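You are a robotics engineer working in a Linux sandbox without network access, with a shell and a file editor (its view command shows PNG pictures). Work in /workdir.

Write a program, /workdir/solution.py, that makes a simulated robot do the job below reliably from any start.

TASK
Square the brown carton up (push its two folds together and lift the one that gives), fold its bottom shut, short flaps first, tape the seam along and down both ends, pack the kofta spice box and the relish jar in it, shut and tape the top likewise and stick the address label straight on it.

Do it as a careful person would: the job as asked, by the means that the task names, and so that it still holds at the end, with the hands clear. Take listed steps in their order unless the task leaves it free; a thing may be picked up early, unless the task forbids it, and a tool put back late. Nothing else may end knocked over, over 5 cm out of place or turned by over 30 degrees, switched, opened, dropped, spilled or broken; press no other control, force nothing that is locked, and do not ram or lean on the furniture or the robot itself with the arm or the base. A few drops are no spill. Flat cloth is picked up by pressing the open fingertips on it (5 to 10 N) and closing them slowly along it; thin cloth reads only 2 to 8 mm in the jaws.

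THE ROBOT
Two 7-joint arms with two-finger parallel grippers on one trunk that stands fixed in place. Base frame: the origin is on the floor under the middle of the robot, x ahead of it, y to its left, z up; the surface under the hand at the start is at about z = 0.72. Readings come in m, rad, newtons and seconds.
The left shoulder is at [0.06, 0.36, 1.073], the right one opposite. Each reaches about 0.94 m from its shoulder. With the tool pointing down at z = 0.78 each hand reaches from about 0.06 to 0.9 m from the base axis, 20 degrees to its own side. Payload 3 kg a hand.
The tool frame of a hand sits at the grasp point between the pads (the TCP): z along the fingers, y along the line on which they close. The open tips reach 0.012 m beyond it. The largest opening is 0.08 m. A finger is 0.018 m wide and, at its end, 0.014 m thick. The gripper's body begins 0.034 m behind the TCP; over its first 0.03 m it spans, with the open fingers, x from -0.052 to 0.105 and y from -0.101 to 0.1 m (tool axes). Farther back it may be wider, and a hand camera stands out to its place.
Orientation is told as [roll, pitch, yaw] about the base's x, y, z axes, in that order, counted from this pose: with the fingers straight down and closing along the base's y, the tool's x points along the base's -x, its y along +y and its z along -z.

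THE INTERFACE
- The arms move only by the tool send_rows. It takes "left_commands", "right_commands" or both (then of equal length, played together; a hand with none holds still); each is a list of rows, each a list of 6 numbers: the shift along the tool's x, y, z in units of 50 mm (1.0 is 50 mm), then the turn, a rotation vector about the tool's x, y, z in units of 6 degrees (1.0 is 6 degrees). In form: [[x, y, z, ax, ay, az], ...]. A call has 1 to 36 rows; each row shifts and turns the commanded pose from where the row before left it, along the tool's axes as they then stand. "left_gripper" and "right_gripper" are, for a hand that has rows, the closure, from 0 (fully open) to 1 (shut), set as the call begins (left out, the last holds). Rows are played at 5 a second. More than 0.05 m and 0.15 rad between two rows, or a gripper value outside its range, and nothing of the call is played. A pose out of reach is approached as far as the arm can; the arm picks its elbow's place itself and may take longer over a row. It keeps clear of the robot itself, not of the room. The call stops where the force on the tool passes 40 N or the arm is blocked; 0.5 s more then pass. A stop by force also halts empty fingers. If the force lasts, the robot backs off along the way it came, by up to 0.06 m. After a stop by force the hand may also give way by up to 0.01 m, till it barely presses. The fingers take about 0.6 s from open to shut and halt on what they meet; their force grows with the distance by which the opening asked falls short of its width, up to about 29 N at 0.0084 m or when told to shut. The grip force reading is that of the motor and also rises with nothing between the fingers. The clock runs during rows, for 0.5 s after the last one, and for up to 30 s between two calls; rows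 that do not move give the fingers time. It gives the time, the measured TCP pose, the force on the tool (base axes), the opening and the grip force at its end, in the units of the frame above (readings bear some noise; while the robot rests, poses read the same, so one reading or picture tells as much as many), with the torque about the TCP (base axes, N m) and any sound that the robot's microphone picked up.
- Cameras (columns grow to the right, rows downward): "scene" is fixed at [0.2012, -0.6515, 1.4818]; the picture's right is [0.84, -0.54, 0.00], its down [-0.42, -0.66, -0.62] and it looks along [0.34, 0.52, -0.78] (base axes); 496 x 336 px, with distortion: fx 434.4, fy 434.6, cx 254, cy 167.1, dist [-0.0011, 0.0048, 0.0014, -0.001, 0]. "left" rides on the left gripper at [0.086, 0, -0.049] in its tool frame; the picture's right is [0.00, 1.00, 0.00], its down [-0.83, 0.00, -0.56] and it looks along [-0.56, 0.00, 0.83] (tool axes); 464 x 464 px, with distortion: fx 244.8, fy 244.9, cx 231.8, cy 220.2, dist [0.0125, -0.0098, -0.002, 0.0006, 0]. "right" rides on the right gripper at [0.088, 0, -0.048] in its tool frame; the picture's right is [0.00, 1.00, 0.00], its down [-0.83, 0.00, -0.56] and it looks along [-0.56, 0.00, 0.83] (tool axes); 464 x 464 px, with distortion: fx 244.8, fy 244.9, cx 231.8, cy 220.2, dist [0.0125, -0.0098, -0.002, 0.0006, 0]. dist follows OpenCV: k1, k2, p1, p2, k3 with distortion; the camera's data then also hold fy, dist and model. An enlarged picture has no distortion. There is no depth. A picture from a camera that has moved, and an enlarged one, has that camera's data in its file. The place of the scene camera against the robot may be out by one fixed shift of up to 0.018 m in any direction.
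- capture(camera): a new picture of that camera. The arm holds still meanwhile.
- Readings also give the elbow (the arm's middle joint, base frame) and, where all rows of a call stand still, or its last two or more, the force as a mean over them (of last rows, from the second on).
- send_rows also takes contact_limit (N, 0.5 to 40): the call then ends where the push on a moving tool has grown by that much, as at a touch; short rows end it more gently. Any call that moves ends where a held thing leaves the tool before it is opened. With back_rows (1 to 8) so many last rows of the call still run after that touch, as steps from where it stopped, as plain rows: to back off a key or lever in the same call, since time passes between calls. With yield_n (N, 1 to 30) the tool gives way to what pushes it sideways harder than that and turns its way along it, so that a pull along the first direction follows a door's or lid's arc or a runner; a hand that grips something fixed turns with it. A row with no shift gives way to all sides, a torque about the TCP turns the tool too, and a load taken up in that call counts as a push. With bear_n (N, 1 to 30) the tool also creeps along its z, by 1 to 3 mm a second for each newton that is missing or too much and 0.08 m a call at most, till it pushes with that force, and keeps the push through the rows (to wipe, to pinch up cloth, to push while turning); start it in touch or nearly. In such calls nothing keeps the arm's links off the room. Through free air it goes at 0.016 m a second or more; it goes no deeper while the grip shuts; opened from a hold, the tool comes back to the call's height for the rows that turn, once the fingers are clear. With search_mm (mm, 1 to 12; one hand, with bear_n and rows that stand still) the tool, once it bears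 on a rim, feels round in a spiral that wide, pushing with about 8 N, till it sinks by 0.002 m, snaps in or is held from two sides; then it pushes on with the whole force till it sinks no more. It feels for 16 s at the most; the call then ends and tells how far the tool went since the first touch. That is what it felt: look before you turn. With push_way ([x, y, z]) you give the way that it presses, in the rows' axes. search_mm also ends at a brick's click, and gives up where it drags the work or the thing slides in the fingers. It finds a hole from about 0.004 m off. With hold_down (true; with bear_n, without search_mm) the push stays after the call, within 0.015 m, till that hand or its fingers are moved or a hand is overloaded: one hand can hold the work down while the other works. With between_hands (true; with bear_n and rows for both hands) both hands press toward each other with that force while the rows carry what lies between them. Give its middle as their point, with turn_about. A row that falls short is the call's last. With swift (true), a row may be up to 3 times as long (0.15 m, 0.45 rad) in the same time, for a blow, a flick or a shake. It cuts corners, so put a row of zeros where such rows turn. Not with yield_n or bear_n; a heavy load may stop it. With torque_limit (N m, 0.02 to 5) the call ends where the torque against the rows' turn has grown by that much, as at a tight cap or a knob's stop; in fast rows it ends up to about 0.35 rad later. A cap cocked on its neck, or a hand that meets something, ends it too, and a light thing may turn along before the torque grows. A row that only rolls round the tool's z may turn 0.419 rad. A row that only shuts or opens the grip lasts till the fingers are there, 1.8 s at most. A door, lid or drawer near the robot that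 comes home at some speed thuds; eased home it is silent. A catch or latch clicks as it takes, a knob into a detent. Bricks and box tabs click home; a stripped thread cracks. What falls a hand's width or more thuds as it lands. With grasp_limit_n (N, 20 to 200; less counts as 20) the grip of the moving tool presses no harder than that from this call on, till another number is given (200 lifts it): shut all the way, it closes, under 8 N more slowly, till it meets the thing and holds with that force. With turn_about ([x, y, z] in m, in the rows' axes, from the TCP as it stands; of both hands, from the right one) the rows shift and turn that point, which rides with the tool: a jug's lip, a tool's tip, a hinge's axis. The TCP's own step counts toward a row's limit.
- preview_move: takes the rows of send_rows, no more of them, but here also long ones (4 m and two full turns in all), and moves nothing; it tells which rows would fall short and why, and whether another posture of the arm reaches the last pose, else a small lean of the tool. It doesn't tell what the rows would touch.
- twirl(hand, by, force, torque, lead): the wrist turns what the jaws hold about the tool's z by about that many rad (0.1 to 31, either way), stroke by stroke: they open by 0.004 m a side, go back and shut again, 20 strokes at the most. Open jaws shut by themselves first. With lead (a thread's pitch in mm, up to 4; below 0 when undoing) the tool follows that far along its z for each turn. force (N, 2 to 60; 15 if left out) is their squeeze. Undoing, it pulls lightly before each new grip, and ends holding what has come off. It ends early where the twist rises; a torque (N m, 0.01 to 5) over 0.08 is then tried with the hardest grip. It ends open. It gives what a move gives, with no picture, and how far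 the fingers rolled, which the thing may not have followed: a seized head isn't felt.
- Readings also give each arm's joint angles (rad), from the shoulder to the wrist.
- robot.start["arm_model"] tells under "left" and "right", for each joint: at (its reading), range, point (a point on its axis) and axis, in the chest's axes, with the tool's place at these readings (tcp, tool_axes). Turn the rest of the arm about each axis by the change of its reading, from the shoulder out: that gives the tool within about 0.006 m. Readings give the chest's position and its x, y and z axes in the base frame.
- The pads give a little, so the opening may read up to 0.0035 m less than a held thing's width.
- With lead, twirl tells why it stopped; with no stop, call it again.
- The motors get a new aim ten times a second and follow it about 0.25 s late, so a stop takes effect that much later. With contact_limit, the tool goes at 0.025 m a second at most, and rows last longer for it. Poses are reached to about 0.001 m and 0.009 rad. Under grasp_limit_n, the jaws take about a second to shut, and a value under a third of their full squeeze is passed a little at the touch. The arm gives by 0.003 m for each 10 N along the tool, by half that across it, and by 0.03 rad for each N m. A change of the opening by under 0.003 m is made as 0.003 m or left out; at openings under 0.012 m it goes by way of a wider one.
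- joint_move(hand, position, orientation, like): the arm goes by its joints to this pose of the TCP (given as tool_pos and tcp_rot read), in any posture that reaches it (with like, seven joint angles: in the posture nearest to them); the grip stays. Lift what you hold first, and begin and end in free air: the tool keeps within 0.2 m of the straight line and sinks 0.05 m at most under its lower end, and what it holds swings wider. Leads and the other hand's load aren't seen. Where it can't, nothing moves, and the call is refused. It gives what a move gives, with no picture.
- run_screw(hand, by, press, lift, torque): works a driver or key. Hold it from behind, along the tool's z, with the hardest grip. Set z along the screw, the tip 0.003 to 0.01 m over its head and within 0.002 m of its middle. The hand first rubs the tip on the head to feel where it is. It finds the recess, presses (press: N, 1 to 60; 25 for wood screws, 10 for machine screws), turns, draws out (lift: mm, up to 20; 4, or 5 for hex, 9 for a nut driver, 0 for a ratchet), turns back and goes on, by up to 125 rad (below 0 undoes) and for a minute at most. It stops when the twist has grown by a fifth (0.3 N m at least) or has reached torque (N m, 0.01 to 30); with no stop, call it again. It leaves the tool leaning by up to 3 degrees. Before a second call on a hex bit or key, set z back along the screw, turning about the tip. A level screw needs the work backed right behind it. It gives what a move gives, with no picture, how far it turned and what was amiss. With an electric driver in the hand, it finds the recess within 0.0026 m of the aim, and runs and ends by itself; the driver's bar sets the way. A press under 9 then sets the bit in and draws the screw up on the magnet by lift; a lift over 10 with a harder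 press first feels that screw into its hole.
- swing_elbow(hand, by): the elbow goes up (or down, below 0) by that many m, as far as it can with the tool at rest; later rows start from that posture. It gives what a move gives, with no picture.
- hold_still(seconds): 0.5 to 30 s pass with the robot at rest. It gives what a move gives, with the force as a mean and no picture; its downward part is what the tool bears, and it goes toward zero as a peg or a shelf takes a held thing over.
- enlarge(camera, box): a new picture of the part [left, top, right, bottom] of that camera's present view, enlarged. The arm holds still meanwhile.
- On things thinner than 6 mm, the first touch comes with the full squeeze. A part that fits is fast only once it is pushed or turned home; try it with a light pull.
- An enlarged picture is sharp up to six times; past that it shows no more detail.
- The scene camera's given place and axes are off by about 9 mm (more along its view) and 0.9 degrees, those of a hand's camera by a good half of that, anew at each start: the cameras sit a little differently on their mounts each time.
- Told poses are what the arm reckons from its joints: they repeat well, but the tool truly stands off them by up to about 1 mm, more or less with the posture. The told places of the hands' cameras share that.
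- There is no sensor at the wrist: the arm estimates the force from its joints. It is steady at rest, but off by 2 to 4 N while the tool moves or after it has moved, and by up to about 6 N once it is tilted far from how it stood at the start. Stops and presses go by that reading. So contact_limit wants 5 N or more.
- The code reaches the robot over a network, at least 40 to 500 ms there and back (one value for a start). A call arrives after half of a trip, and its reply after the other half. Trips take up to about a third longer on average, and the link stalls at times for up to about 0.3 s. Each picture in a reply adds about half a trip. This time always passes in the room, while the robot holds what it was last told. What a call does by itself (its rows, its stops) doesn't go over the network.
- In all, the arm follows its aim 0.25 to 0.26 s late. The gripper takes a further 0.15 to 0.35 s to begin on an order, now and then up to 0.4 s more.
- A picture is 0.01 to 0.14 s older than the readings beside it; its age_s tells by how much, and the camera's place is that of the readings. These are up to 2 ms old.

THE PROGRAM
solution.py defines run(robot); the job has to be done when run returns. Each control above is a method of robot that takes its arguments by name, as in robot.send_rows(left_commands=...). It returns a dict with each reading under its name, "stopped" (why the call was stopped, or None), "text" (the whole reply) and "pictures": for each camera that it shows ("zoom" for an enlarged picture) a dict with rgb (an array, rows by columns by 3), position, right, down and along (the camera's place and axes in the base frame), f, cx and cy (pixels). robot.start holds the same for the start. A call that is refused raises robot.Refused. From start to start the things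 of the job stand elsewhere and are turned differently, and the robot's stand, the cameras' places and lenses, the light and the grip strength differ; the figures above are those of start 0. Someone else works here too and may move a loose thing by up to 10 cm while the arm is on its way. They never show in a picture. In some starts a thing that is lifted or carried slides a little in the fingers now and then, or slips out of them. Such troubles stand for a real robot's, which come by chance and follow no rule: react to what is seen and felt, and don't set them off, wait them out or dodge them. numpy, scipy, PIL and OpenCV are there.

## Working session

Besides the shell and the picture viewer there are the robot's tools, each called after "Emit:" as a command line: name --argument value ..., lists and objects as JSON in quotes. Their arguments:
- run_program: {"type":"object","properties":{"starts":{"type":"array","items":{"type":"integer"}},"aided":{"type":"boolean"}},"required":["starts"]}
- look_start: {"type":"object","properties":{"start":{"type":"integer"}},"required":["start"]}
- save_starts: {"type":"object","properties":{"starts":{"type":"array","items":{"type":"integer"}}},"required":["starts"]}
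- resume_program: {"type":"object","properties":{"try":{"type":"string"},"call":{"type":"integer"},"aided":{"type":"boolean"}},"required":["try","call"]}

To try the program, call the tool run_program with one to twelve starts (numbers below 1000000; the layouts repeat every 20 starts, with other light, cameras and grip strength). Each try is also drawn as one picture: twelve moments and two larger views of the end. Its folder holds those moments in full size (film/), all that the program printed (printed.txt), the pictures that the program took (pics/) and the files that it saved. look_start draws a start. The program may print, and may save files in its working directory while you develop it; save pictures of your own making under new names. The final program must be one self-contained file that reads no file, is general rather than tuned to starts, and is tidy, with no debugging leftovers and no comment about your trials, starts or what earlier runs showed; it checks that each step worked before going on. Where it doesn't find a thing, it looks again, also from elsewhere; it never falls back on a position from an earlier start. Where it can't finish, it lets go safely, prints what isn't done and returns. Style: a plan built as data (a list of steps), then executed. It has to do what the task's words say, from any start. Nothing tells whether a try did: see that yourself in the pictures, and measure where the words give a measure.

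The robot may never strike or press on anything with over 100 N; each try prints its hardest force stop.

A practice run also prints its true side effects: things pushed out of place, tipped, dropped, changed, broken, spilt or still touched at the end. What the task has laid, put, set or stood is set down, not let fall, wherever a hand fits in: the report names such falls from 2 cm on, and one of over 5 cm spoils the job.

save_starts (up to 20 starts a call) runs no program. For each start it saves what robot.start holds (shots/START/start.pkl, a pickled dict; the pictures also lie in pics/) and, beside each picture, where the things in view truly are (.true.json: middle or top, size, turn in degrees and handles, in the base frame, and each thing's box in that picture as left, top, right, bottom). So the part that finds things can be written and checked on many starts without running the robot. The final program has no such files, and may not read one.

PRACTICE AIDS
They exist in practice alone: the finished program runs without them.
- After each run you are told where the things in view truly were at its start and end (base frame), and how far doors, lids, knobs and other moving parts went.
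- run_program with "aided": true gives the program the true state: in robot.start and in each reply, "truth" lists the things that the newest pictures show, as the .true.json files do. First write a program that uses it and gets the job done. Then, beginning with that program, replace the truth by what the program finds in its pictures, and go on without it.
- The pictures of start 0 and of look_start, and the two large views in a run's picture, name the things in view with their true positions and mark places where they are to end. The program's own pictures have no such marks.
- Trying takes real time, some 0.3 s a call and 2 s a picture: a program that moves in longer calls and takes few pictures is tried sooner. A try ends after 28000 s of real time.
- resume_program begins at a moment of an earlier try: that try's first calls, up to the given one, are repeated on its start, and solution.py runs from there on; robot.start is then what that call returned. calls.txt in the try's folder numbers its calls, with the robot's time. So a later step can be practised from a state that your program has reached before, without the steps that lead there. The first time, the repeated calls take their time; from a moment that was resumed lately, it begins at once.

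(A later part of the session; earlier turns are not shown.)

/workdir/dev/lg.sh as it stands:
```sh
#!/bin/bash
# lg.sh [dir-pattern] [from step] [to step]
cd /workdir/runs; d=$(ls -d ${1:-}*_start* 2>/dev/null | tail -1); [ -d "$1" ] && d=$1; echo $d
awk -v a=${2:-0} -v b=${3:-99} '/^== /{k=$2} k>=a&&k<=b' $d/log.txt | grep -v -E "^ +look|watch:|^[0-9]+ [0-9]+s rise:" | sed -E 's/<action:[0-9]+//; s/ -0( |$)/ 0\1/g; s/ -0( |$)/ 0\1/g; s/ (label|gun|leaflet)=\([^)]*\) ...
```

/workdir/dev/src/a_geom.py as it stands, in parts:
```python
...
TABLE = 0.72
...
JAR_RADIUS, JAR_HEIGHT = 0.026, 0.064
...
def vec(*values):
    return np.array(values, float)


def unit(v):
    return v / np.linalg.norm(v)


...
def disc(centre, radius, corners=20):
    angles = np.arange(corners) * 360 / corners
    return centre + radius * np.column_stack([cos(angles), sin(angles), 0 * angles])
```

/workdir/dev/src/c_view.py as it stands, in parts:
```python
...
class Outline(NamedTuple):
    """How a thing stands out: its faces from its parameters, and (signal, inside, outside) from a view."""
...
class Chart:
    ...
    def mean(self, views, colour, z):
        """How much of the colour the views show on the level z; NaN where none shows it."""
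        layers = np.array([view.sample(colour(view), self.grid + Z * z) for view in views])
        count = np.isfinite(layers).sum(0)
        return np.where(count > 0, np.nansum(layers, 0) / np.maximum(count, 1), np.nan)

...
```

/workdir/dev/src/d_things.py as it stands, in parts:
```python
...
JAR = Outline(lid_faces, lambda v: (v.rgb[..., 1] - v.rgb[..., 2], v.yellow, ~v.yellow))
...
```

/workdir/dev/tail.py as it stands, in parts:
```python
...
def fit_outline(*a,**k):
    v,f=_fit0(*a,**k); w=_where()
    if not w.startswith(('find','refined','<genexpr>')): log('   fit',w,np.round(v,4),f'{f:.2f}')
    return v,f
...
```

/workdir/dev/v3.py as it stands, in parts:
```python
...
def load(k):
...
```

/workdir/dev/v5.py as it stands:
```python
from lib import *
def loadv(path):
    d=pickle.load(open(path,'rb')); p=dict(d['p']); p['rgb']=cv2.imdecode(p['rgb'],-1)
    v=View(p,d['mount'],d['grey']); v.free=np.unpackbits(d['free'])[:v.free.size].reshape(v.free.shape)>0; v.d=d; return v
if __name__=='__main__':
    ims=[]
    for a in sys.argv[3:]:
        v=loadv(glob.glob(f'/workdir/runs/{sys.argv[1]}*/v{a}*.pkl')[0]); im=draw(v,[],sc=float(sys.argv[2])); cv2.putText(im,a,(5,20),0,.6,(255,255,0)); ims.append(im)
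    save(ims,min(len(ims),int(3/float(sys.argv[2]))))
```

Emit:
run_program --starts '[7,11,16,14]' --aided true

```text
start 7: the program ran to its end; ended at 259 s after 134 calls; force stops 4, the hardest at 59 N; side effects: relish jar was dropped, not set down; relish jar was let fall 9 cm into its place; picture: runs/082_start7/film.png
truly, at the start (base frame, m): brown carton middle [0.489, -0.215, 0.722], turned -86.0 degrees; kofta spice box middle [0.405, 0.08, 0.74], turned 60.0 degrees; brown carton inside top [0.444, -0.219, 0.798], turned -86.0 degrees; relish jar middle [0.4, -0.021, 0.752], turned 126.0 degrees; address label middle [0.587, -0.024, 0.795], turned -92.0 degrees; brown carton back wall middle [0.5, -0.365, 0.731], turned to 178.0 degrees (shut 90.0, open 0.0); brown carton back bottom flap middle [0.411, -0.371, 0.731], turned to 0.0 degrees (shut 90.0, open 0.0); label feeder middle [0.613, -0.025, 0.757], turned -92.0 degrees; brown carton left wall middle [0.486, -0.18, 0.728], turned to 2.0 degrees (shut 90.0, open 0.0); brown carton front bottom flap middle [0.4, -0.222, 0.722], turned to 0.0 degrees (shut 90.0, open 0.0); brown carton left bottom flap middle [0.401, -0.187, 0.728], turned to 0.0 degrees (shut 90.0, open 0.0); brown carton right bottom flap middle [0.417, -0.406, 0.724], turned to -0.0 degrees (shut 90.0, open 0.0); brown carton back top flap middle [0.588, -0.358, 0.731], turned to 0.0 degrees (shut 90.0, open 0.0); brown carton front top flap middle [0.577, -0.209, 0.722], turned to 0.0 degrees (shut 90.0, open 0.0); brown carton left top flap middle [0.571, -0.174, 0.728], turned to 0.0 degrees (shut 90.0, open 0.0); brown carton right top flap middle [0.587, -0.394, 0.724], turned to -0.0 degrees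 (shut 90.0, open 0.0)
truly, at the end (base frame, m): kofta spice box middle [0.399, 0.211, 0.74], turned -180.0 degrees; brown carton inside top [0.383, -0.088, 0.798], turned -127.0 degrees; relish jar middle [0.573, 0.126, 0.752], turned 124.0 degrees; address label middle [0.588, -0.023, 0.795], turned -92.0 degrees; brown carton back wall middle [0.327, -0.234, 0.731], turned to 178.0 degrees (shut 90.0, open 0.0); brown carton right wall middle [0.306, -0.262, 0.724], turned to 2.0 degrees (shut 90.0, open 0.0); brown carton back bottom flap middle [0.257, -0.18, 0.731], turned to 0.0 degrees (shut 90.0, open 0.0); brown carton back top flap middle [0.398, -0.288, 0.731], turned to 0.0 degrees (shut 90.0, open 0.0); brown carton right bottom flap middle [0.238, -0.211, 0.724], turned to 0.0 degrees (shut 90.0, open 0.0); brown carton right top flap middle [0.374, -0.314, 0.724], turned to 0.0 degrees (shut 90.0, open 0.0); brown carton left wall middle [0.439, -0.087, 0.728], turned to 2.0 degrees (shut 90.0, open 0.0); brown carton front bottom flap middle [0.347, -0.061, 0.722], turned to 0.2 degrees (shut 90.0, open 0.0); brown carton front top flap middle [0.489, -0.169, 0.722], turned to 0.4 degrees (shut 90.0, open 0.0); brown carton left bottom flap middle [0.372, -0.036, 0.728], turned to 0.0 degrees (shut 90.0, open 0.0); brown carton left top flap middle [0.507, -0.139, 0.728], turned to -0.0 degrees (shut 90.0, open 0.0); label feeder middle [0.614, -0.024, 0.757], turned -92.0 degrees
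truly, parts that move: brown carton back wall turns from 90 (shut) to 0 (open) degrees: 178 at the start, 178 to 178 on the way, 178 at the end; brown carton back bottom flap turns from 90 (shut) to 0 (open) degrees: 0 at the start, 0 to 0 on the way, 0 at the end; brown carton left wall turns from 90 (shut) to 0 (open) degrees: 2 at the start, 2 to 2 on the way, 2 at the end; brown carton front bottom flap turns from 90 (shut) to 0 (open) degrees: 0 at the start, 0 to 0.2 on the way, 0.2 at the end; brown carton left bottom flap turns from 90 (shut) to 0 (open) degrees: 0 at the start, 0 to 0 on the way, 0 at the end; brown carton right bottom flap turns from 90 (shut) to 0 (open) degrees: -0 at the start, -0 to -0 on the way, 0 at the end; brown carton back top flap turns from 90 (shut) to 0 (open) degrees: 0 at the start, 0 to 0 on the way, 0 at the end; brown carton front top flap turns from 90 (shut) to 0 (open) degrees: 0 at the start, 0 to 0.4 on the way, 0.4 at the end
Trouble on trying to lay the flat carton clear: stopped in row 6 (right hand): the force on the tool passed it
Trouble on trying to lay the flat carton clear: stopped in row 3 (right hand): the force on the tool passed it
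Trouble on trying to make room: stopped in row 1 (left hand): the held thing left the tool; the commanded pose
Trouble on trying to lay the flat carton clear: stopped in row 2 (right hand): the force on the tool passed it
Trouble on trying to lay the flat carton clear: stopped in row 2 (right hand): the force on the tool passed it
Stopped, as it doesn't work. Not done: lay the flat carton clear; square the carton up; stand it bottom up; fo

start 11: the program ran to its end; ended at 419 s after 201 calls; force stops 1, the hardest at 40 N; side effects: none; picture: runs/082_start11/film.png
truly, at the start (base frame, m): brown carton middle [0.405, -0.066, 0.722], turned -103.0 degrees; kofta spice box middle [0.323, 0.306, 0.74], turned 113.0 degrees; brown carton inside top [0.361, -0.056, 0.798], turned -103.0 degrees; relish jar middle [0.445, 0.141, 0.752], turned 89.0 degrees; address label middle [0.568, 0.108, 0.795], turned -96.0 degrees; brown carton back top flap middle [0.456, -0.233, 0.731], turned to 0.0 degrees (shut 90.0, open 0.0); brown carton front top flap middle [0.491, -0.087, 0.722], turned to 0.0 degrees (shut 90.0, open 0.0); brown carton left top flap middle [0.495, -0.052, 0.728], turned to 0.0 degrees (shut 90.0, open 0.0); leaflet middle [0.761, -0.238, 0.853], turned -94.0 degrees; brown carton right top flap middle [0.444, -0.266, 0.724], turned to -0.0 degrees (shut 90.0, open 0.0); brown carton back wall middle [0.37, -0.212, 0.731], turned to 178.0 degrees (shut 90.0, open 0.0); brown carton left wall middle [0.413, -0.032, 0.728], turned to 2.0 degrees (shut 90.0, open 0.0); brown carton right wall middle [0.362, -0.246, 0.724], turned to 2.0 degrees (shut 90.0, open 0.0); brown carton back bottom flap middle [0.283, -0.191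, 0.731], turned to 0.0 degrees (shut 90.0, open 0.0); brown carton front bottom flap middle [0.318, -0.046, 0.722], turned to 0.0 degrees (shut 90.0, open 0.0); brown carton left bottom flap middle [0.33, -0.012, 0.728], turned to 0.0 degrees (shut 90.0, open 0.0)
truly, at the end (base frame, m): brown carton middle [0.409, -0.079, 0.772], turned 30.0 degrees; kofta spice box middle [0.339, 0.298, 0.74], turned -135.0 degrees; brown carton inside top [0.448, -0.145, 0.728], turned 30.0 degrees; relish jar middle [0.485, 0.215, 0.752], turned 89.0 degrees; address label middle [0.568, 0.108, 0.795], turned -96.0 degrees; brown carton front top flap middle [0.409, -0.079, 0.861], turned to 0.3 degrees (shut 90.0, open 0.0); brown carton back top flap middle [0.491, -0.208, 0.861], turned to 1.2 degrees (shut 90.0, open 0.0); brown carton left top flap middle [0.354, -0.2, 0.857], turned to 0.4 degrees (shut 90.0, open 0.0); brown carton right top flap middle [0.547, -0.088, 0.857], turned to 0.0 degrees (shut 90.0, open 0.0); brown carton back wall middle [0.492, -0.209, 0.772], turned to 92.6 degrees (shut 90.0, open 0.0); red tape gun middle [0.451, -0.473, 0.749], turned 31.0 degrees; brown carton left wall middle [0.354, -0.2, 0.772], turned to 87.4 degrees (shut 90.0, open 0.0); brown carton right wall middle [0.547, -0.088, 0.772], turned to 87.4 degrees (shut 90.0, open 0.0); label feeder middle [0.594, 0.106, 0.757], turned -96.0 degrees; brown carton front bottom flap middle [0.428, -0.112, 0.722], turned to 90.2 degrees (shut 90.0, open 0.0); brown carton back bottom flap middle [0.473, -0.176, 0.722], turned to 90.2 degrees (shut 90.0, open 0.0)
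truly, parts that move: brown carton back top flap turns from 90 (shut) to 0 (open) degrees: 0 at the start, 0 to 3.7 on the way, 1.2 at the end; brown carton front top flap turns from 90 (shut) to 0 (open) degrees: 0 at the start, -1.5 to 1.9 on the way, 0.3 at the end; brown carton left top flap turns from 90 (shut) to 0 (open) degrees: 0 at the start, 0 to 0.4 on the way, 0.4 at the end; brown carton right top flap turns from 90 (shut) to 0 (open) degrees: -0 at the start, -0 to -0 on the way, 0 at the end; brown carton back wall turns from 90 (shut) to 0 (open) degrees: 178 at the start, 45 to 178 on the way, 92.6 at the end; brown carton left wall turns from 90 (shut) to 0 (open) degrees: 2 at the start, 2 to 135.1 on the way, 87.4 at the end; brown carton right wall turns from 90 (shut) to 0 (open) degrees: 2 at the start, 2 to 135.1 on the way, 87.4 at the end; brown carton back bottom flap turns from 90 (shut) to 0 (open) degrees: 0 at the start, -15.8 to 90.4 on the way, 90.2 at the end
Trouble on trying to turn it upright: stopped in row 4 (left hand): the force on the tool passed its limit at 
Stopped, as left hand out of reach, approached as far as the arm can: row 11 (row 11: joint 5, 6 at its end (1

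start 16: the program ran to its end; ended at 499 s after 226 calls; force stops 0; side effects: none; picture: runs/082_start16/film.png
truly, at the start (base frame, m): brown carton middle [0.588, -0.107, 0.722], turned -78.0 degrees; kofta spice box middle [0.59, 0.289, 0.74], turned -69.0 degrees; brown carton inside top [0.544, -0.116, 0.798], turned -78.0 degrees; relish jar middle [0.594, 0.116, 0.752], turned -63.0 degrees; address label middle [0.805, 0.134, 0.795], turned -84.0 degrees; brown carton back wall middle [0.618, -0.254, 0.731], turned to 178.0 degrees (shut 90.0, open 0.0); brown carton back top flap middle [0.705, -0.236, 0.731], turned to 0.0 degrees (shut 90.0, open 0.0); brown carton back bottom flap middle [0.531, -0.272, 0.731], turned to 0.0 degrees (shut 90.0, open 0.0); brown carton left wall middle [0.581, -0.073, 0.728], turned to 2.0 degrees (shut 90.0, open 0.0); brown carton front top flap middle [0.675, -0.09, 0.722], turned to 0.0 degrees (shut 90.0, open 0.0); brown carton left top flap middle [0.664, -0.056, 0.728], turned to 0.0 degrees (shut 90.0, open 0.0); brown carton front bottom flap middle [0.501, -0.125, 0.722], turned to 0.0 degrees (shut 90.0, open 0.0); brown carton left bottom flap middle [0.497, -0.09, 0.728], turned to 0.0 degrees (shut 90.0, open 0.0); label feeder middle [0.831, 0.137, 0.757], turned -84.0 degrees; red tape gun middle [0.703, -0.489, 0.749], turned 34.0 degrees
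truly, at the end (base frame, m): brown carton middle [0.566, -0.059, 0.846], turned -165.0 degrees; kofta spice box middle [0.58, 0.3, 0.74], turned -135.0 degrees; relish jar middle [0.695, 0.152, 0.752], turned -3.0 degrees; address label middle [0.805, 0.134, 0.795], turned -84.0 degrees; brown carton right bottom flap middle [0.512, -0.155, 0.894], turned to 88.7 degrees (shut 90.0, open 0.0); brown carton back bottom flap middle [0.591, -0.18, 0.92], turned to 52.6 degrees (shut 90.0, open 0.0); brown carton right wall middle [0.474, -0.163, 0.846], turned to 87.5 degrees (shut 90.0, open 0.0); brown carton back wall middle [0.599, -0.209, 0.846], turned to 92.5 degrees (shut 90.0, open 0.0); brown carton front bottom flap middle [0.572, -0.084, 0.925], turned to 42.4 degrees (shut 90.0, open 0.0); brown carton left bottom flap middle [0.653, -0.114, 0.894], turned to 88.5 degrees (shut 90.0, open 0.0); brown carton right top flap middle [0.474, -0.163, 0.762], turned to -0.0 degrees (shut 90.0, open 0.0); brown carton back top flap middle [0.599, -0.208, 0.758], turned to 1.5 degrees (shut 90.0, open 0.0); brown carton left wall middle [0.691, -0.106, 0.846], turned to 87.5 degrees (shut 90.0, open 0.0)
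truly, parts that move: brown carton back wall turns from 90 (shut) to 0 (open) degrees: 178 at the start, 45 to 178 on the way, 92.5 at the end; brown carton back top flap turns from 90 (shut) to 0 (open) degrees: 0 at the start, 0 to 3.5 on the way, 1.5 at the end; brown carton back bottom flap turns from 90 (shut) to 0 (open) degrees: 0 at the start, -13.9 to 90 on the way, 52.6 at the end; brown carton left wall turns from 90 (shut) to 0 (open) degrees: 2 at the start, 2 to 135 on the way, 87.5 at the end; brown carton front top flap turns from 90 (shut) to 0 (open) degrees: 0 at the start, -0.9 to 2.6 on the way, 1.3 at the end; brown carton left top flap turns from 90 (shut) to 0 (open) degrees: 0 at the start, 0 to 0 on the way, 0 at the end; brown carton front bottom flap turns from 90 (shut) to 0 (open) degrees: 0 at the start, -2.4 to 84.6 on the way, 42.4 at the end; brown carton left bottom flap turns from 90 (shut) to 0 (open) degrees: 0 at the start, 0 to 112.4 on the way, 88.5 at the end
Trouble on trying to tape the bottom: right hand out of reach, approached as far as the arm can: row 16 (row 1
Trouble on trying to tape the bottom: right hand out of reach, approached as far as the arm can: row 16 (row 1
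Trouble on trying to tape the bottom: right hand out of reach, approached as far as the arm can: row 16 (row 1
Trouble on trying to tape the bottom: right hand out of reach, approached as far as the arm can: row 16 (row 1
Stopped, as it doesn't work. Not done: tape the bottom; turn it upright; spread the top open; pack the spice b

start 14: the program ran to its end; ended at 994 s after 420 calls; force stops 1, the hardest at 40 N; side effects: none; picture: runs/082_start14/film.png
truly, at the start (base frame, m): brown carton middle [0.612, -0.225, 0.722], turned -87.0 degrees; kofta spice box middle [0.494, 0.128, 0.74], turned -80.0 degrees; brown carton inside top [0.568, -0.227, 0.798], turned -87.0 degrees; relish jar middle [0.45, -0.075, 0.752], turned 142.0 degrees; address label middle [0.708, 0.02, 0.795], turned -109.0 degrees; brown carton back bottom flap middle [0.531, -0.379, 0.731], turned to 0.0 degrees (shut 90.0, open 0.0); brown carton back wall middle [0.62, -0.374, 0.731], turned to 178.0 degrees (shut 90.0, open 0.0); brown carton right bottom flap middle [0.537, -0.414, 0.724], turned to -0.0 degrees (shut 90.0, open 0.0); brown carton right wall middle [0.622, -0.41, 0.724], turned to 2.0 degrees (shut 90.0, open 0.0); brown carton back top flap middle [0.709, -0.37, 0.731], turned to 0.0 degrees (shut 90.0, open 0.0); brown carton front bottom flap middle [0.524, -0.229, 0.722], turned to 0.0 degrees (shut 90.0, open 0.0); brown carton left bottom flap middle [0.526, -0.194, 0.728], turned to 0.0 degrees (shut 90.0, open 0.0); brown carton left wall middle [0.61, -0.19, 0.728], turned to 2.0 degrees (shut 90.0, open 0.0); leaflet middle [0.869, -0.417, 0.853], turned -89.0 degrees; brown carton front top flap middle [0.701, -0.22, 0.722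], turned to 0.0 degrees (shut 90.0, open 0.0); brown carton left top flap middle [0.695, -0.185, 0.728], turned to 0.0 degrees (shut 90.0, open 0.0)
truly, at the end (base frame, m): brown carton middle [0.494, -0.108, 0.772], turned 24.0 degrees; address label middle [0.5, -0.153, 0.825], turned -66.0 degrees; brown carton front top flap middle [0.509, -0.143, 0.823], turned to 90.3 degrees (shut 90.0, open 0.0); brown carton back top flap middle [0.542, -0.213, 0.823], turned to 90.1 degrees (shut 90.0, open 0.0); brown carton left top flap middle [0.458, -0.207, 0.819], turned to 90.0 degrees (shut 90.0, open 0.0); brown carton back wall middle [0.557, -0.248, 0.772], turned to 90.9 degrees (shut 90.0, open 0.0); brown carton right top flap middle [0.593, -0.149, 0.819], turned to 90.0 degrees (shut 90.0, open 0.0); brown carton left wall middle [0.423, -0.223, 0.772], turned to 89.1 degrees (shut 90.0, open 0.0); brown carton right wall middle [0.628, -0.134, 0.772], turned to 89.1 degrees (shut 90.0, open 0.0); red tape gun middle [0.568, -0.694, 0.749], turned -1.0 degrees; label feeder middle [0.733, 0.011, 0.757], turned -109.0 degrees
truly, parts that move: brown carton back bottom flap turns from 90 (shut) to 0 (open) degrees: 0 at the start, -12.7 to 90.5 on the way, 90 at the end; brown carton back wall turns from 90 (shut) to 0 (open) degrees: 178 at the start, 45 to 178 on the way, 90.9 at the end; brown carton right bottom flap turns from 90 (shut) to 0 (open) degrees: -0 at the start, -0 to 115 on the way, 89.7 at the end; brown carton right wall turns from 90 (shut) to 0 (open) degrees: 2 at the start, 2 to 135 on the way, 89.1 at the end; brown carton back top flap turns from 90 (shut) to 0 (open) degrees: 0 at the start, -99.9 to 90.7 on the way, 90.1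 at the end; brown carton front bottom flap turns from 90 (shut) to 0 (open) degrees: 0 at the start, -2.2 to 90.3 on the way, 90 at the end; brown carton left bottom flap turns from 90 (shut) to 0 (open) degrees: 0 at the start, 0 to 116.3 on the way, 89.7 at the end; brown carton left wall turns from 90 (shut) to 0 (open) degrees: 2 at the start, 2 to 135 on the way, 89.1 at the end
Trouble on trying to make room: the jar is not where it was
Trouble on trying to tape the bottom: the tape doesn't lie as it should
Trouble on trying to stick the label on: stopped in row 3 (right hand): the force on the tool passed its limit
Stopped, as it doesn't work. Not done: stick the label on
```

```bash
cd /workdir/dev; python sm.py 082; W=190 ./lg.sh 082_start7 1 2 | head -90
```

```text
082_start7 last 2 | c 422 -111 722 y-127 t0 w2 b 0 0 0 0 t 0 0 0 0
     2/55 slide_flat:1355 STOP the force on the tool passed its limit at 40 
     2 rouble('stopped in row 6 (right hand): the force on the tool passed its limit at 40 N (the reading
     2/67 slide_flat:1355 STOP the force on the tool passed its limit at 40 
     2 rouble('stopped in row 3 (right hand): the force on the tool passed its limit at 40 N (the reading
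     1/94 relocate:1310 STOP the held thing left the tool; the commanded p
     1 rouble('stopped in row 1 (left hand): the held thing left the tool; the commanded pose is now the 
     2/111 slide_flat:1355 STOP the force on the tool passed its limit at 42 
     2 rouble('stopped in row 2 (right hand): the force on the tool passed its limit at 42 N (the reading
     2/125 slide_flat:1355 STOP the force on the tool passed its limit at 59 
     2 rouble('stopped in row 2 (right hand): the force on the tool passed its limit at 59 N (the reading
     limits  forces 2R34@slide_flat:1354
082_start11 last 9 | c 409 -79 772 y30 t90 w87 t 0 0 0 1
     8/157 tape_seam:1538 reach
     9/193 turn_over:1461 STOP the force on the tool passed its limit at 40 
     9 rouble('stopped in row 4 (left hand): the force on the tool passed its limit at 40 N (the readings
     9/198 watch:1124 reach
     limits 3Rj4@square_up:1374 9Lj5@watch:1124 forces 3R37@square_up:1379
082_start14 last 20 | c 494 -108 772 y24 t90 w89 t 90 90 90 90
     1/22 take:1255 *jar 439 -110 752 y142 t0
     1/24 rise:781 *jar 423 -158 752 y146 t0
     1 rouble('the jar is not where it was') 1118
     8/150 tape_seam:1538 reach
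     8 rouble("the tape doesn't lie as it should") 45
     8/198 tape_seam:1538 reach
     17/354 tape_seam:1538 reach
     20/411 stick_label:1705 STOP the force on the tool passed its limit at 40 
     20 rouble('stopped in row 3 (right hand): the force on the tool passed its limit at 40 N (the reading
082_start16 last 8 | c 566 -59 846 y-165 t90 w88 b 88 89 42 53 t 0 0 1 2
     8/142 tape_seam:1533 reach
     8 rouble('right hand out of reach, approached as far as the arm can: row 16 (row 16: the arm is stre
     8/165 tape_seam:1533 reach
     8 rouble('right hand out of reach, approached as far as the arm can: row 16 (row 16: the arm is stre
     8/188 tape_seam:1533 reach
     8 rouble('right hand out of reach, approached as far as the arm can: row 16 (row 16: the arm is stre
     8/211 tape_seam:1533 reach
     8 rouble('right hand out of reach, approached as far as the arm can: row 16 (row 16: the arm is stre
082_start7
== 1 make room (call 18)
19 50s relocate:1303<arrange:1328 |L 399 250 1079 F -2 -1 -1 w80.0 e-7 |R 451 -520 1080 F 1 0 -1 w80.0 e8 | = 
20 53s take:1251<relocate:1304 |L 398 -21 915 F -1 1 -2 w72.2 e5 | = 
   fit confirm:1114<take:1253 [ 0.4014 -0.0249  0.    ] 0.71
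22 55s take:1255<relocate:1304 |L 401 -24 835 F -2 1 1 w72.2 e10 | = 
   fit confirm:1114<take:1253 [ 0.4024 -0.0272  0.    ] 0.44
24 59s take:1255<relocate:1304 |L 402 -27 774 F -1 0 -1 w72.2 e12 | = 
25 62s take:1258<relocate:1304 |L 402 -27 774 F -1 0 -1 w51.1 e13 | =  inhand 5 0 22 t0
26 64s relocate:1309<arrange:1328 |L 402 -27 869 F -1 -1 -2 w51.1 e8 | = 
27 66s relocate:1310<arrange:1328 |L 550 120 869 F -2 0 -3 w51.1 e8 | = 
28 68s set_down:1269<relocate:1312 |L 550 121 810 F -2 -1 -1 w51.1 e10 | = 
29 70s set_down:1271<relocate:1312 |L 550 121 774 F -1 0 1 w51.1 e11 | = 
30 72s set_down:1272<relocate:1312 |L 550 121 775 F 0 -2 -1 w71.8 e11 | = 
31 74s relocate:1313<arrange:1328 |L 550 120 914 F -2 0 0 w71.8 e6 | = 
34 79s relocate:1303<arrange:1328 |L 400 250 1079 F -1 -1 -1 w71.8 e-10 |R 451 -519 1080 F 0 0 1 w80.0 e8 | = 
35 84s take:1251<relocate:1304 |L 404 80 897 F 2 0 -1 w62.8 e0 | = 
   fit confirm:1114<take:1253 [ 0.4041  0.0796 59.4849] 0.95
37 86s take:1255<relocate:1304 |L 404 80 817 F -1 0 0 w62.8 e5 | = 
   fit confirm:1114<take:1253 [ 0.4038  0.079  59.4808] 0.83
39 90s take:1255<relocate:1304 |L 404 80 757 F -1 -1 0 w62.8 e6 | = 
40 92s take:1258<relocate:1304 |L 404 80 757 F 0 -2 -1 w43.7 e7 | =  inhand 0 0 17 t0
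41 94s relocate:1309<arrange:1328 |L 403 80 852 F 0 -1 -3 w43.7 e3 | = 
42 98s relocate:1310<arrange:1328 |L 400 211 852 F 0 -1 -2 w43.7 e-0 j4:0.22 | = 
43 100s set_down:1269<relocate:1312 |L 399 211 793 F 0 -1 -1 w43.7 e2 j4:0.24 | = 
44 102s set_down:1271<relocate:1312 |L 400 211 757 F -1 0 -2 w43.7 e2 j4:0.28 | =  STOP stopped in row 1 (left hand): the force on the tool changed by as much as was asked; the c
45 104s set_down:1272<relocate:1312 |L 400 211 757 F -1 -1 -2 w62.8 e2 j4:0.28 | = 
46 106s relocate:1313<arrange:1328 |L 400 209 897 F -1 1 -1 w62.8 e-2 j4:0.23 | = 
49 110s clear_room:1341 |L 401 248 1080 F -1 1 -1 w62.8 e2 |R 451 -520 1080 F 1 0 0 w80.0 e8 | = 
   cpu 7s  carton=(0.489,-0.214,-86)[-1,-0,-0] jar=(0.548,0.123,0)[1,-3] box=(0.399,0.211,-0)[-0,-0,-0] sh 2 fl 0 0 0 0 | c 489 -215 722 y-86 t0 w2 b 0 0 0 0 t 0 0 0 0
== 2 lay the flat carton clear (call 50)
51 113s slide_flat:1351 |R 494 -289 939 F -1 -2 1 w80.0 e-1 | = 
   fit confirm:1114<slide_flat:1352 [  0.4893  -0.2141 -86.0906] 0.79
53 116s slide_flat:1353 |R 494 -290 759 F 0 0 1 w80.0 e1 | = 
54 118s slide_flat:1354 |R 495 -290 745 F -8 -2 23 w80.0 e1 | = 
55 119s slide_flat:1355 |R 476 -258 745 F -1 0 3 w80.0 e1 | =  STOP stopped in row 6 (right hand): the force on the tool passed its limit at 40 N (the reading
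!! TROUBLE Trouble('stopped in row 6 (right hand): the force on the tool passed its limit at 40 N (the readings are from after the stop); the commanded pose is now the measured one') 756
57 123s let_go:1780 |L 401 299 1080 F 0 0 -2 w62.8 e5 | = 
58 124s let_go:1780 |R 474 -307 1030 F 0 1 0 w80.0 e0 | = 
59 126s find_carton:1162<take_stock:1787 |R 452 -288 1008 F 1 -1 2 w80.0 e-0 | = 
   cpu 1s  carton=(0.473,-0.189,-91)[-26,-16,-5] jar=(0.548,0.123,0)[1,-3] box=(0.399,0.211,-0)[-0,-0,-0] sh 2 fl 0 0 0 0 | c 489 -215 722 y-86 t0 w2 b 0 0 0 0 t 0 0 0 0
== 2 lay the flat carton clear (call 61)
63 131s slide_flat:1351 |R 471 -263 939 F 0 -1 1 w80.0 e-1 | = 
   fit confirm:1114<slide_flat:1352 [  0.4732  -0.1879 -91.0145] 0.82
65 133s slide_flat:1353 |R 471 -263 760 F 0 1 2 w80.0 e1 | = 
66 135s slide_flat:1354 |R 471 -264 745 F -8 -1 25 w80.0 e1 | = 
67 136s slide_flat:1355 |R 468 -260 745 F 0 0 1 w80.0 e1 | =  STOP stopped in row 3 (right hand): the force on the tool passed its limit at 40 N (the reading
!! TROUBLE Trouble('stopped in row 3 (right hand): the force on the tool passed its limit at 40 N (the readings are from after the stop); the commanded pose is now the measured one') 756
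69 140s let_go:1780 |L 400 348 1080 F -2 -2 0 w62.8 e9 | = 
70 141s let_go:1780 |R 468 -309 1030 F 0 0 0 w80.0 e0 | = 
71 143s find_carton:1162<take_stock:1787 |R 431 -263 1008 F 1 0 -1 w80.0 e-0 | = 
   cpu 0s  carton=(0.471,-0.185,-93)[-29,-20,-7] jar=(0.548,0.123,0)[1,-3] box=(0.399,0.211,-0)[-0,-0,-0] sh 2 fl 0 0 0 0 | c 489 -215 722 y-86 t0 w2 b 0 0 0 0 t 0 0 0 0
== 1 make room (call 73)
74 151s clear_room:1341 |L 400 249 1080 F 0 1 -2 w62.8 e2 |R 450 -520 1080 F 0 0 1 w80.0 e10 | = 
   cpu 4s  carton=(0.471,-0.185,-93)[-29,-20,-7] jar=(0.548,0.123,0)[1,-3] box=(0.399,0.211,-0)[-0,-0,-0] sh 2 fl 0 0 0 0 | c 489 -215 722 y-86 t0 w2 b 0 0 0 0 t 0 0 0 0
== 2 lay the flat carton clear (call 75)
76 154s slide_flat:1351 |R 466 -259 939 F -1 -1 -1 w80.0 e-1 | = 
   fit confirm:1114<slide_flat:1352 [  0.4701  -0.1844 -92.9788] 0.81
78 156s slide_flat:1353 |R 466 -260 759 F 0 0 0 w80.0 e1 | = 
79 158s slide_flat:1354 |R 466 -260 745 F -8 -3 27 w80.0 e1 | = 
80 162s slide_flat:1355 |R 387 -138 744 F 2 -13 27 w80.0 e-1 | = 
82 166s find_carton:1162<slide_flat:1357 |R 342 -136 1008 F 0 0 0 w80.0 e2 | = 
   cpu 1s  carton=(0.423,-0.110,-128)[-43,-117,-42] jar=(0.548,0.123,0)[1,-3] box=(0.399,0.211,-0)[-0,-0,-0] sh 2 fl 0 0 0 0 | c 489 -215 722 y-86 t0 w2 b 0 0 0 0 t 0 0 0 0
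== 1 make room (call 84)
86 177s relocate:1303<arrange:1328 |L 400 249 1080 F 0 0 -3 w62.8 e2 |R 450 -520 1079 F 0 0 0 w80.0 e25 tw-0.8 | = 
87 180s take:1251<relocate:1304 |L 549 122 915 F 0 0 -2 w71.8 e-1 | = 
   fit confirm:1114<take:1253 [0.5472 0.1222 0.    ] 0.69
89 182s take:1255<relocate:1304 |L 547 121 835 F 0 0 0 w71.8 e-1 | c 422 -111 722 y-127 t0 w2 b 0 0 0 0 t 0 0 0 0 
   fit confirm:1114<take:1253 [0.5473 0.1194 0.    ] 0.45
91 186s take:1255<relocate:1304 |L 548 119 774 F -1 -2 -2 w71.8 e-2 | = 
92 188s take:1258<relocate:1304 |L 548 119 775 F -1 -2 -2 w50.7 e-1 | =  inhand 7 0 23 t0
93 190s relocate:1309<arrange:1328 |L 548 119 870 F 0 -1 -1 w43.7 e-1 | =  inhand 4 3 106 t16
94 191s relocate:1310<arrange:1328 |L 548 119 870 F -1 -2 -1 w0.0 e-1 | =  STOP stopped in row 1 (left hand): the held thing left the tool; the commanded pose is now the  inhand 2 25 119 t0
!! TROUBLE Trouble('stopped in row 1 (left hand): the held thing left the tool; the commanded pose is now the measured one') 756
95 193s let_go:1774 |L 548 119 870 F -1 -2 -1 w72.2 e-1 | = 
97 196s let_go:1780 |L 549 169 1030 F -1 -2 -2 w72.2 e0 | = 
98 197s let_go:1780 |R 450 -570 1080 F 0 0 1 w80.0 e25 tw-0.9 | = 
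99 201s find_carton:1162<take_stock:1787 |R 337 -168 1007 F 0 -2 0 w80.0 e3 | = 
102 207s seek:1105<take_stock:1790 |L 426 100 1096 F -2 -1 -1 w72.2 e-1 |R 450 -520 1079 F -1 0 1 w80.0 e25 tw-0.8 | = 
   cpu 5s  carton=(0.423,-0.109,-128)[-2,-0,-1] jar=(0.573,0.126,0)[0,-0] box=(0.399,0.211,-0)[-0,-0,-0] sh 2 fl 0 0 0 0 | c 422 -111 722 y-127 t0 w2 b 0 0 0 0 t 0 0 0 0
== 2 lay the flat carton clear (call 104)
105 211s untwist:1079 |L 399 250 1080 F 0 1 -2 w72.2 e6 |R 450 -520 1079 F 0 0 1 w80.0 e25 tw-0.8 | = 
106 213s take_posture:789<untwist:1081 |R 450 -520 1080 F 1 -1 1 w80.0 e-0 | = 
107 218s slide_flat:1351 |R 376 -168 941 F 1 0 1 w80.0 e-20 j4:0.27 tw0.9 | = 
   fit confirm:1114<slide_flat:1352 [   0.4229   -0.1099 -127.632 ] 0.73
109 220s slide_flat:1353 |R 375 -167 761 F -2 0 3 w80.0 e17 j7:0.13 | = 
110 222s slide_flat:1354 |R 375 -168 745 F -2 -2 26 w80.0 e14 j7:0.11 | = 
111 224s slide_flat:1355 |R 380 -165 745 F -1 -2 3 w80.0 e14 j7:0.14 | =  STOP stopped in row 2 (right hand): the force on the tool passed its limit at 42 N (the reading
!! TROUBLE Trouble('stopped in row 2 (right hand): the force on the tool passed its limit at 42 N (the readings are from after the stop); the commanded pose is now the measured one') 756
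113 227s let_go:1780 |L 399 300 1080 F 0 -1 -1 w72.2 e9 | = 
```

```bash
cd /workdir/dev; grep -h -A6 "slide_flat" ../runs/0{7,8}*/log.txt | grep -E "slide_flat:[0-9]+ \|R .* 7[0-9][0-9] F|cpu" | sed -E 's/ (label|gun|leaflet|jar|box)=\([^)]*\)(\[[^]]*\])?//g' | cut -c1-150 | grep -v " 7[56][0-9] F" | head -60; python v5.py 082_start7 1 021l 023l 088l 090l
```

```text
   cpu 1s  carton=(0.493,-0.131,-90)[-0,1,-0] | c 492 -131 722 y-90 t0 w2 b 0 -0 0 0 t 0 ? 0 0
   cpu 1s  carton=(0.494,-0.132,-90)[-0,1,-0] | c 493 -132 722 y-90 t0 w2 b 0 ? 0 0 t 0 ? 0 0
   cpu 1s  carton=(0.525,-0.169,-121)[1,2,-1] | c 524 -167 722 y-120 t0 w2 b 0 0 0 0 t 0 ? 0 0
40 80s order:713<slide_flat:1327 |R 489 -231 744 F -9 1 25 w80.2 e4 | = 
41 82s order:713<slide_flat:1328 |R 443 -246 744 F 8 2 20 w79.8 e3 | c 468 -171 722 y-106 t0 w2 b 0 0 0 0 t 0 ? 0 -0 
   cpu 1s  carton=(0.464,-0.174,-106)[2,0,-0] sh 2 fl 0 0 0 0 | c 464 -172 722 y-106 t0 w2 b 0 0 0 0 t 0 0 0 -0
40 82s order:713<slide_flat:1327 |R 519 -200 745 F -6 -3 24 w80.0 e6 | = 
41 83s order:713<slide_flat:1328 |R 487 -229 745 F 6 4 20 w79.2 e5 | c 529 -165 722 y-120 t0 w2 b 0 0 0 0 t 0 ? 0 0 
   cpu 1s  carton=(0.525,-0.166,-120)[0,-1,-0] sh 2 fl 0 0 0 0 | c 526 -166 722 y-120 t0 w2 b 0 0 0 0 t 0 ? 0 0
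24 56s order:713<slide_flat:1327 |R 488 -203 744 F -6 -2 22 w80.2 e5 | = 
25 58s order:713<slide_flat:1328 |R 485 -261 744 F -0 9 22 w79.4 e5 | c 507 -188 722 y-108 t0 w2 b 0 ? 0 0 t 0 ? 0 0  *gun 486 -530 749 y3 t0
   cpu 1s  carton=(0.507,-0.189,-108)[1,1,-1] sh 2 fl 0 0 0 0 | c 506 -188 722 y-107 t0 w2 b 0 ? 0 0 t 0 ? 0 0
56 106s order:713<slide_flat:1327 |R 386 -138 745 F -2 -3 26 w79.9 e6 | = 
57 107s order:713<slide_flat:1328 |R 397 -152 745 F -3 9 27 w79.5 e6 | c 415 -80 722 y-103 t0 w2 b 0 0 0 0 t 0 0 0 0 
   cpu 0s  carton=(0.415,-0.081,-103)[-1,-1,-0] sh 2 fl 0 0 0 0 | c 415 -83 722 y-103 t0 w2 b 0 0 0 0 t 0 0 0 0
   cpu 1s  carton=(0.413,-0.083,-103)[1,-2,-0] sh 2 fl 0 0 0 0 | c 415 -82 722 y-103 t0 w2 b 0 0 0 0 t 0 0 0 0
   cpu 1s  carton=(0.525,-0.156,-87)[-1,1,-0] sh 2 fl 0 0 0 0 | c 524 -157 722 y-87 t0 w2 b 0 0 0 0 t 0 ? 0 0
   cpu 1s  carton=(0.572,-0.022,-78)[-1,0,0] sh 2 fl 0 0 0 0 | c 572 -23 722 y-78 t0 w2 b 0 ? 0 0 t 0 ? 0 0
   cpu 1s  carton=(0.423,-0.110,-128)[-43,-117,-42] sh 2 fl 0 0 0 0 | c 489 -215 722 y-86 t0 w2 b 0 0 0 0 t 0 0 0 0
```

View /tmp/m.png

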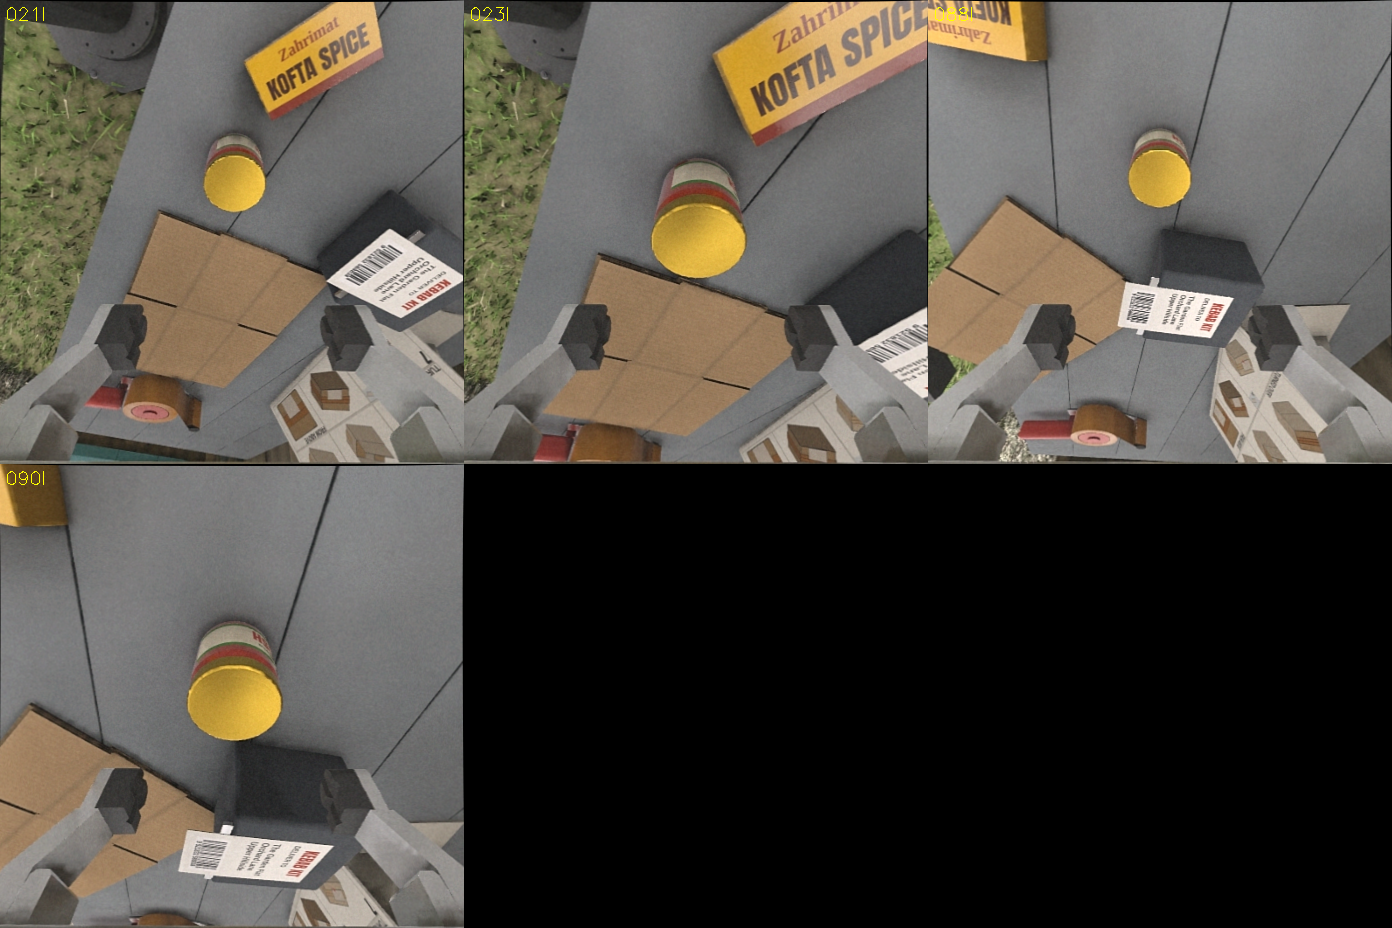

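```bash
cd /workdir/dev; cat v5.py | head -20; cat > t_jar.py <<'E'
from v5 import *
import lib
def top(values): return [disc(vec(values[0], values[1], TABLE + JAR_HEIGHT), JAR_RADIUS - 0.001)]
def dark(v): return v.yellow | (v.redness > -0.05) & (v.redness < 0.5) & (v.yellowness > 0.56)
V={'now':JAR,
   'dark':Outline(lid_faces,lambda v:(v.yellowness*0.5,dark(v),~dark(v))),
   'top':Outline(top,lambda v:(v.rgb[...,1]-v.rgb[...,2],v.yellow,v.light>-1)),
   }
R={k:[] for k in V}
for f in sorted(glob.glob('/workdir/runs/0[678]*/v*.pkl')):
    d=pickle.load(open(f,'rb'))
    if 'confirm' not in d['where'] or 'take' not in d['where'] or 'relish jar' not in d['T']: continue
    h='left' if f[-5]=='l' else 'right'; p,Rm=d['pose'][h]; t=vec(*d['T']['relish jar']['centre'])
    if np.linalg.norm(p[:2]-t[:2])>.02: continue
    v=loadv(f); s=f[14:]+f' h{(p[2]-t[2])*1000:.0f} lean {np.degrees(np.arccos(-Rm[2,2])):.0f}'
    cam=unit(Rm[:,0]*(1,1,0)); side=np.cross(Z,cam)
    for k,o in V.items():
        val,found=fit_outline([v],o,(t[0]+.002,t[1]-.002,0),(0.01,0.01,5),(20,12,7,4,2.5)); e=(vec(*val[:2],0)-t*(1,1,0))*1000
        R[k].append((e@cam,e@side,found)); s+=f' | {k} {e@cam:.1f},{e@side:.1f} {found:.2f}'
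    print(s)
for k,r in R.items(): r=np.array(r); print(k,r.mean(0),r.std(0),np.abs(r).max(0),r[:,2].min())
E
python t_jar.py | cut -c1-170
```

```text
from lib import *
def loadv(path):
    d=pickle.load(open(path,'rb')); p=dict(d['p']); p['rgb']=cv2.imdecode(p['rgb'],-1)
    v=View(p,d['mount'],d['grey']); v.free=np.unpackbits(d['free'])[:v.free.size].reshape(v.free.shape)>0; v.d=d; return v
if __name__=='__main__':
    ims=[]
    for a in sys.argv[3:]:
        v=loadv(glob.glob(f'/workdir/runs/{sys.argv[1]}*/v{a}*.pkl')[0]); im=draw(v,[],sc=float(sys.argv[2])); cv2.putText(im,a,(5,20),0,.6,(255,255,0)); ims.append(im)
    save(ims,min(len(ims),int(3/float(sys.argv[2]))))
075_start21/v020l.pkl h162 lean 0 | now -4.8,0.4 0.74 | dark -3.2,0.2 0.73 | top -0.3,0.5 1.00
075_start21/v022l.pkl h82 lean 0 | now -7.1,0.6 0.45 | dark -1.9,0.2 0.47 | top 0.3,0.9 0.80
077_start21/v225r.pkl h158 lean 34 | now -0.2,0.7 1.00 | dark -0.0,0.4 1.00 | top 0.8,0.9 1.00
077_start21/v227r.pkl h78 lean 34 | now -1.3,0.6 0.59 | dark -0.6,0.6 0.68 | top 0.8,0.8 0.95
079_start3/v020l.pkl h162 lean 0 | now -5.0,0.6 0.71 | dark -3.4,0.6 0.79 | top -0.7,0.8 1.00
079_start3/v022l.pkl h83 lean 0 | now -7.1,0.6 0.47 | dark -2.3,0.9 0.43 | top -0.1,0.8 1.00
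080_start22/v021l.pkl h163 lean 0 | now -5.7,0.6 0.68 | dark -4.1,0.7 0.71 | top -1.3,0.8 1.00
080_start22/v023l.pkl h83 lean 0 | now -8.1,0.8 0.42 | dark -3.4,0.7 0.47 | top -1.0,0.6 0.98
080_start22/v287r.pkl h159 lean 34 | now -1.6,-1.8 0.91 | dark -0.8,-1.6 1.00 | top -0.2,-2.1 1.00
080_start22/v289r.pkl h79 lean 34 | now -1.8,-2.0 0.63 | dark -1.1,-1.8 0.66 | top 0.2,-2.1 1.00
080_start22/v307r.pkl h160 lean 34 | now -2.2,-0.8 0.89 | dark -1.6,-0.6 1.00 | top -0.9,-0.8 1.00
080_start22/v309r.pkl h81 lean 34 | now -2.5,-1.0 0.65 | dark -1.7,-0.7 0.65 | top -0.4,-1.0 1.00
080_start23/v021l.pkl h163 lean 0 | now -3.3,0.6 0.70 | dark -1.4,0.7 0.82 | top 1.0,0.9 1.00
080_start23/v023l.pkl h82 lean 0 | now -5.9,0.6 0.45 | dark -1.1,0.6 0.44 | top 1.4,0.8 0.95
080_start23/v224r.pkl h160 lean 34 | now -1.7,-1.1 0.93 | dark -1.5,-0.6 1.00 | top -0.6,-1.1 1.00
080_start23/v226r.pkl h80 lean 34 | now -2.7,-1.2 0.72 | dark -2.1,-0.8 0.73 | top -1.0,-1.0 0.95
080_start28/v208r.pkl h161 lean 34 | now -0.4,-1.5 0.98 | dark 0.2,-1.2 1.00 | top 0.6,-1.3 1.00
080_start28/v210r.pkl h81 lean 34 | now -1.0,-1.5 0.69 | dark -0.4,-1.2 0.70 | top 0.7,-1.3 1.00
080_start31/v021l.pkl h162 lean 0 | now -3.0,0.3 0.74 | dark -1.2,0.1 0.71 | top 1.9,0.1 1.00
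080_start31/v023l.pkl h83 lean 0 | now -5.7,0.5 0.40 | dark -0.2,0.1 0.49 | top 2.2,-0.0 0.98
082_start11/v023l.pkl h163 lean 0 | now -4.6,0.6 0.67 | dark -2.9,0.3 0.78 | top -0.1,0.7 1.00
082_start11/v025l.pkl h83 lean 0 | now -6.5,0.5 0.45 | dark -1.8,0.5 0.47 | top 0.6,0.6 0.93
082_start14/v021l.pkl h162 lean 0 | now -4.6,-1.4 0.69 | dark -2.9,-1.5 0.67 | top 0.5,-1.3 1.00
082_start14/v036l.pkl h162 lean 0 | now -3.5,-0.8 0.67 | dark -1.8,-0.8 0.74 | top 1.5,-0.7 1.00
082_start14/v038l.pkl h82 lean 0 | now -6.3,-0.5 0.44 | dark -0.4,-0.6 0.47 | top 2.0,-0.6 0.93
082_start14/v274r.pkl h161 lean 34 | now -0.0,0.4 0.93 | dark 0.5,0.8 0.98 | top 1.1,0.2 1.00
082_start14/v276r.pkl h81 lean 34 | now -0.8,0.1 0.53 | dark -0.1,0.2 0.60 | top 1.3,-0.0 0.88
082_start16/v021l.pkl h163 lean 0 | now -3.5,-0.4 0.71 | dark -1.8,-0.5 0.74 | top 1.2,-0.1 1.00
082_start16/v023l.pkl h82 lean 0 | now -5.6,-0.7 0.40 | dark -0.4,-0.7 0.44 | top 2.0,-0.2 0.91
082_start7/v021l.pkl h163 lean 0 | now -4.1,0.7 0.71 | dark -2.4,0.6 0.76 | top 0.6,0.8 1.00
082_start7/v023l.pkl h83 lean 0 | now -6.5,0.9 0.45 | dark -0.5,0.8 0.58 | top 1.1,1.0 0.98
082_start7/v088l.pkl h163 lean 0 | now -3.9,0.5 0.74 | dark -2.4,0.3 0.81 | top 0.5,0.6 1.00
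082_start7/v090l.pkl h83 lean 0 | now -6.6,0.8 0.45 | dark -1.4,0.6 0.61 | top 0.9,0.7 0.93
now [-3.864  -0.0934  0.653 ] [2.2698 0.9015 0.1774] [8.0812 2.0015 1.    ] 0.39622641509433965
dark [-1.5216 -0.0858  0.7009] [1.1449 0.7941 0.1804] [4.0777 1.8018 1.    ] 0.42592592592592593
top [ 0.4989 -0.0403  0.9752] [0.9309 0.9231 0.0438] [2.1662 2.1197 1.    ] 0.8
```

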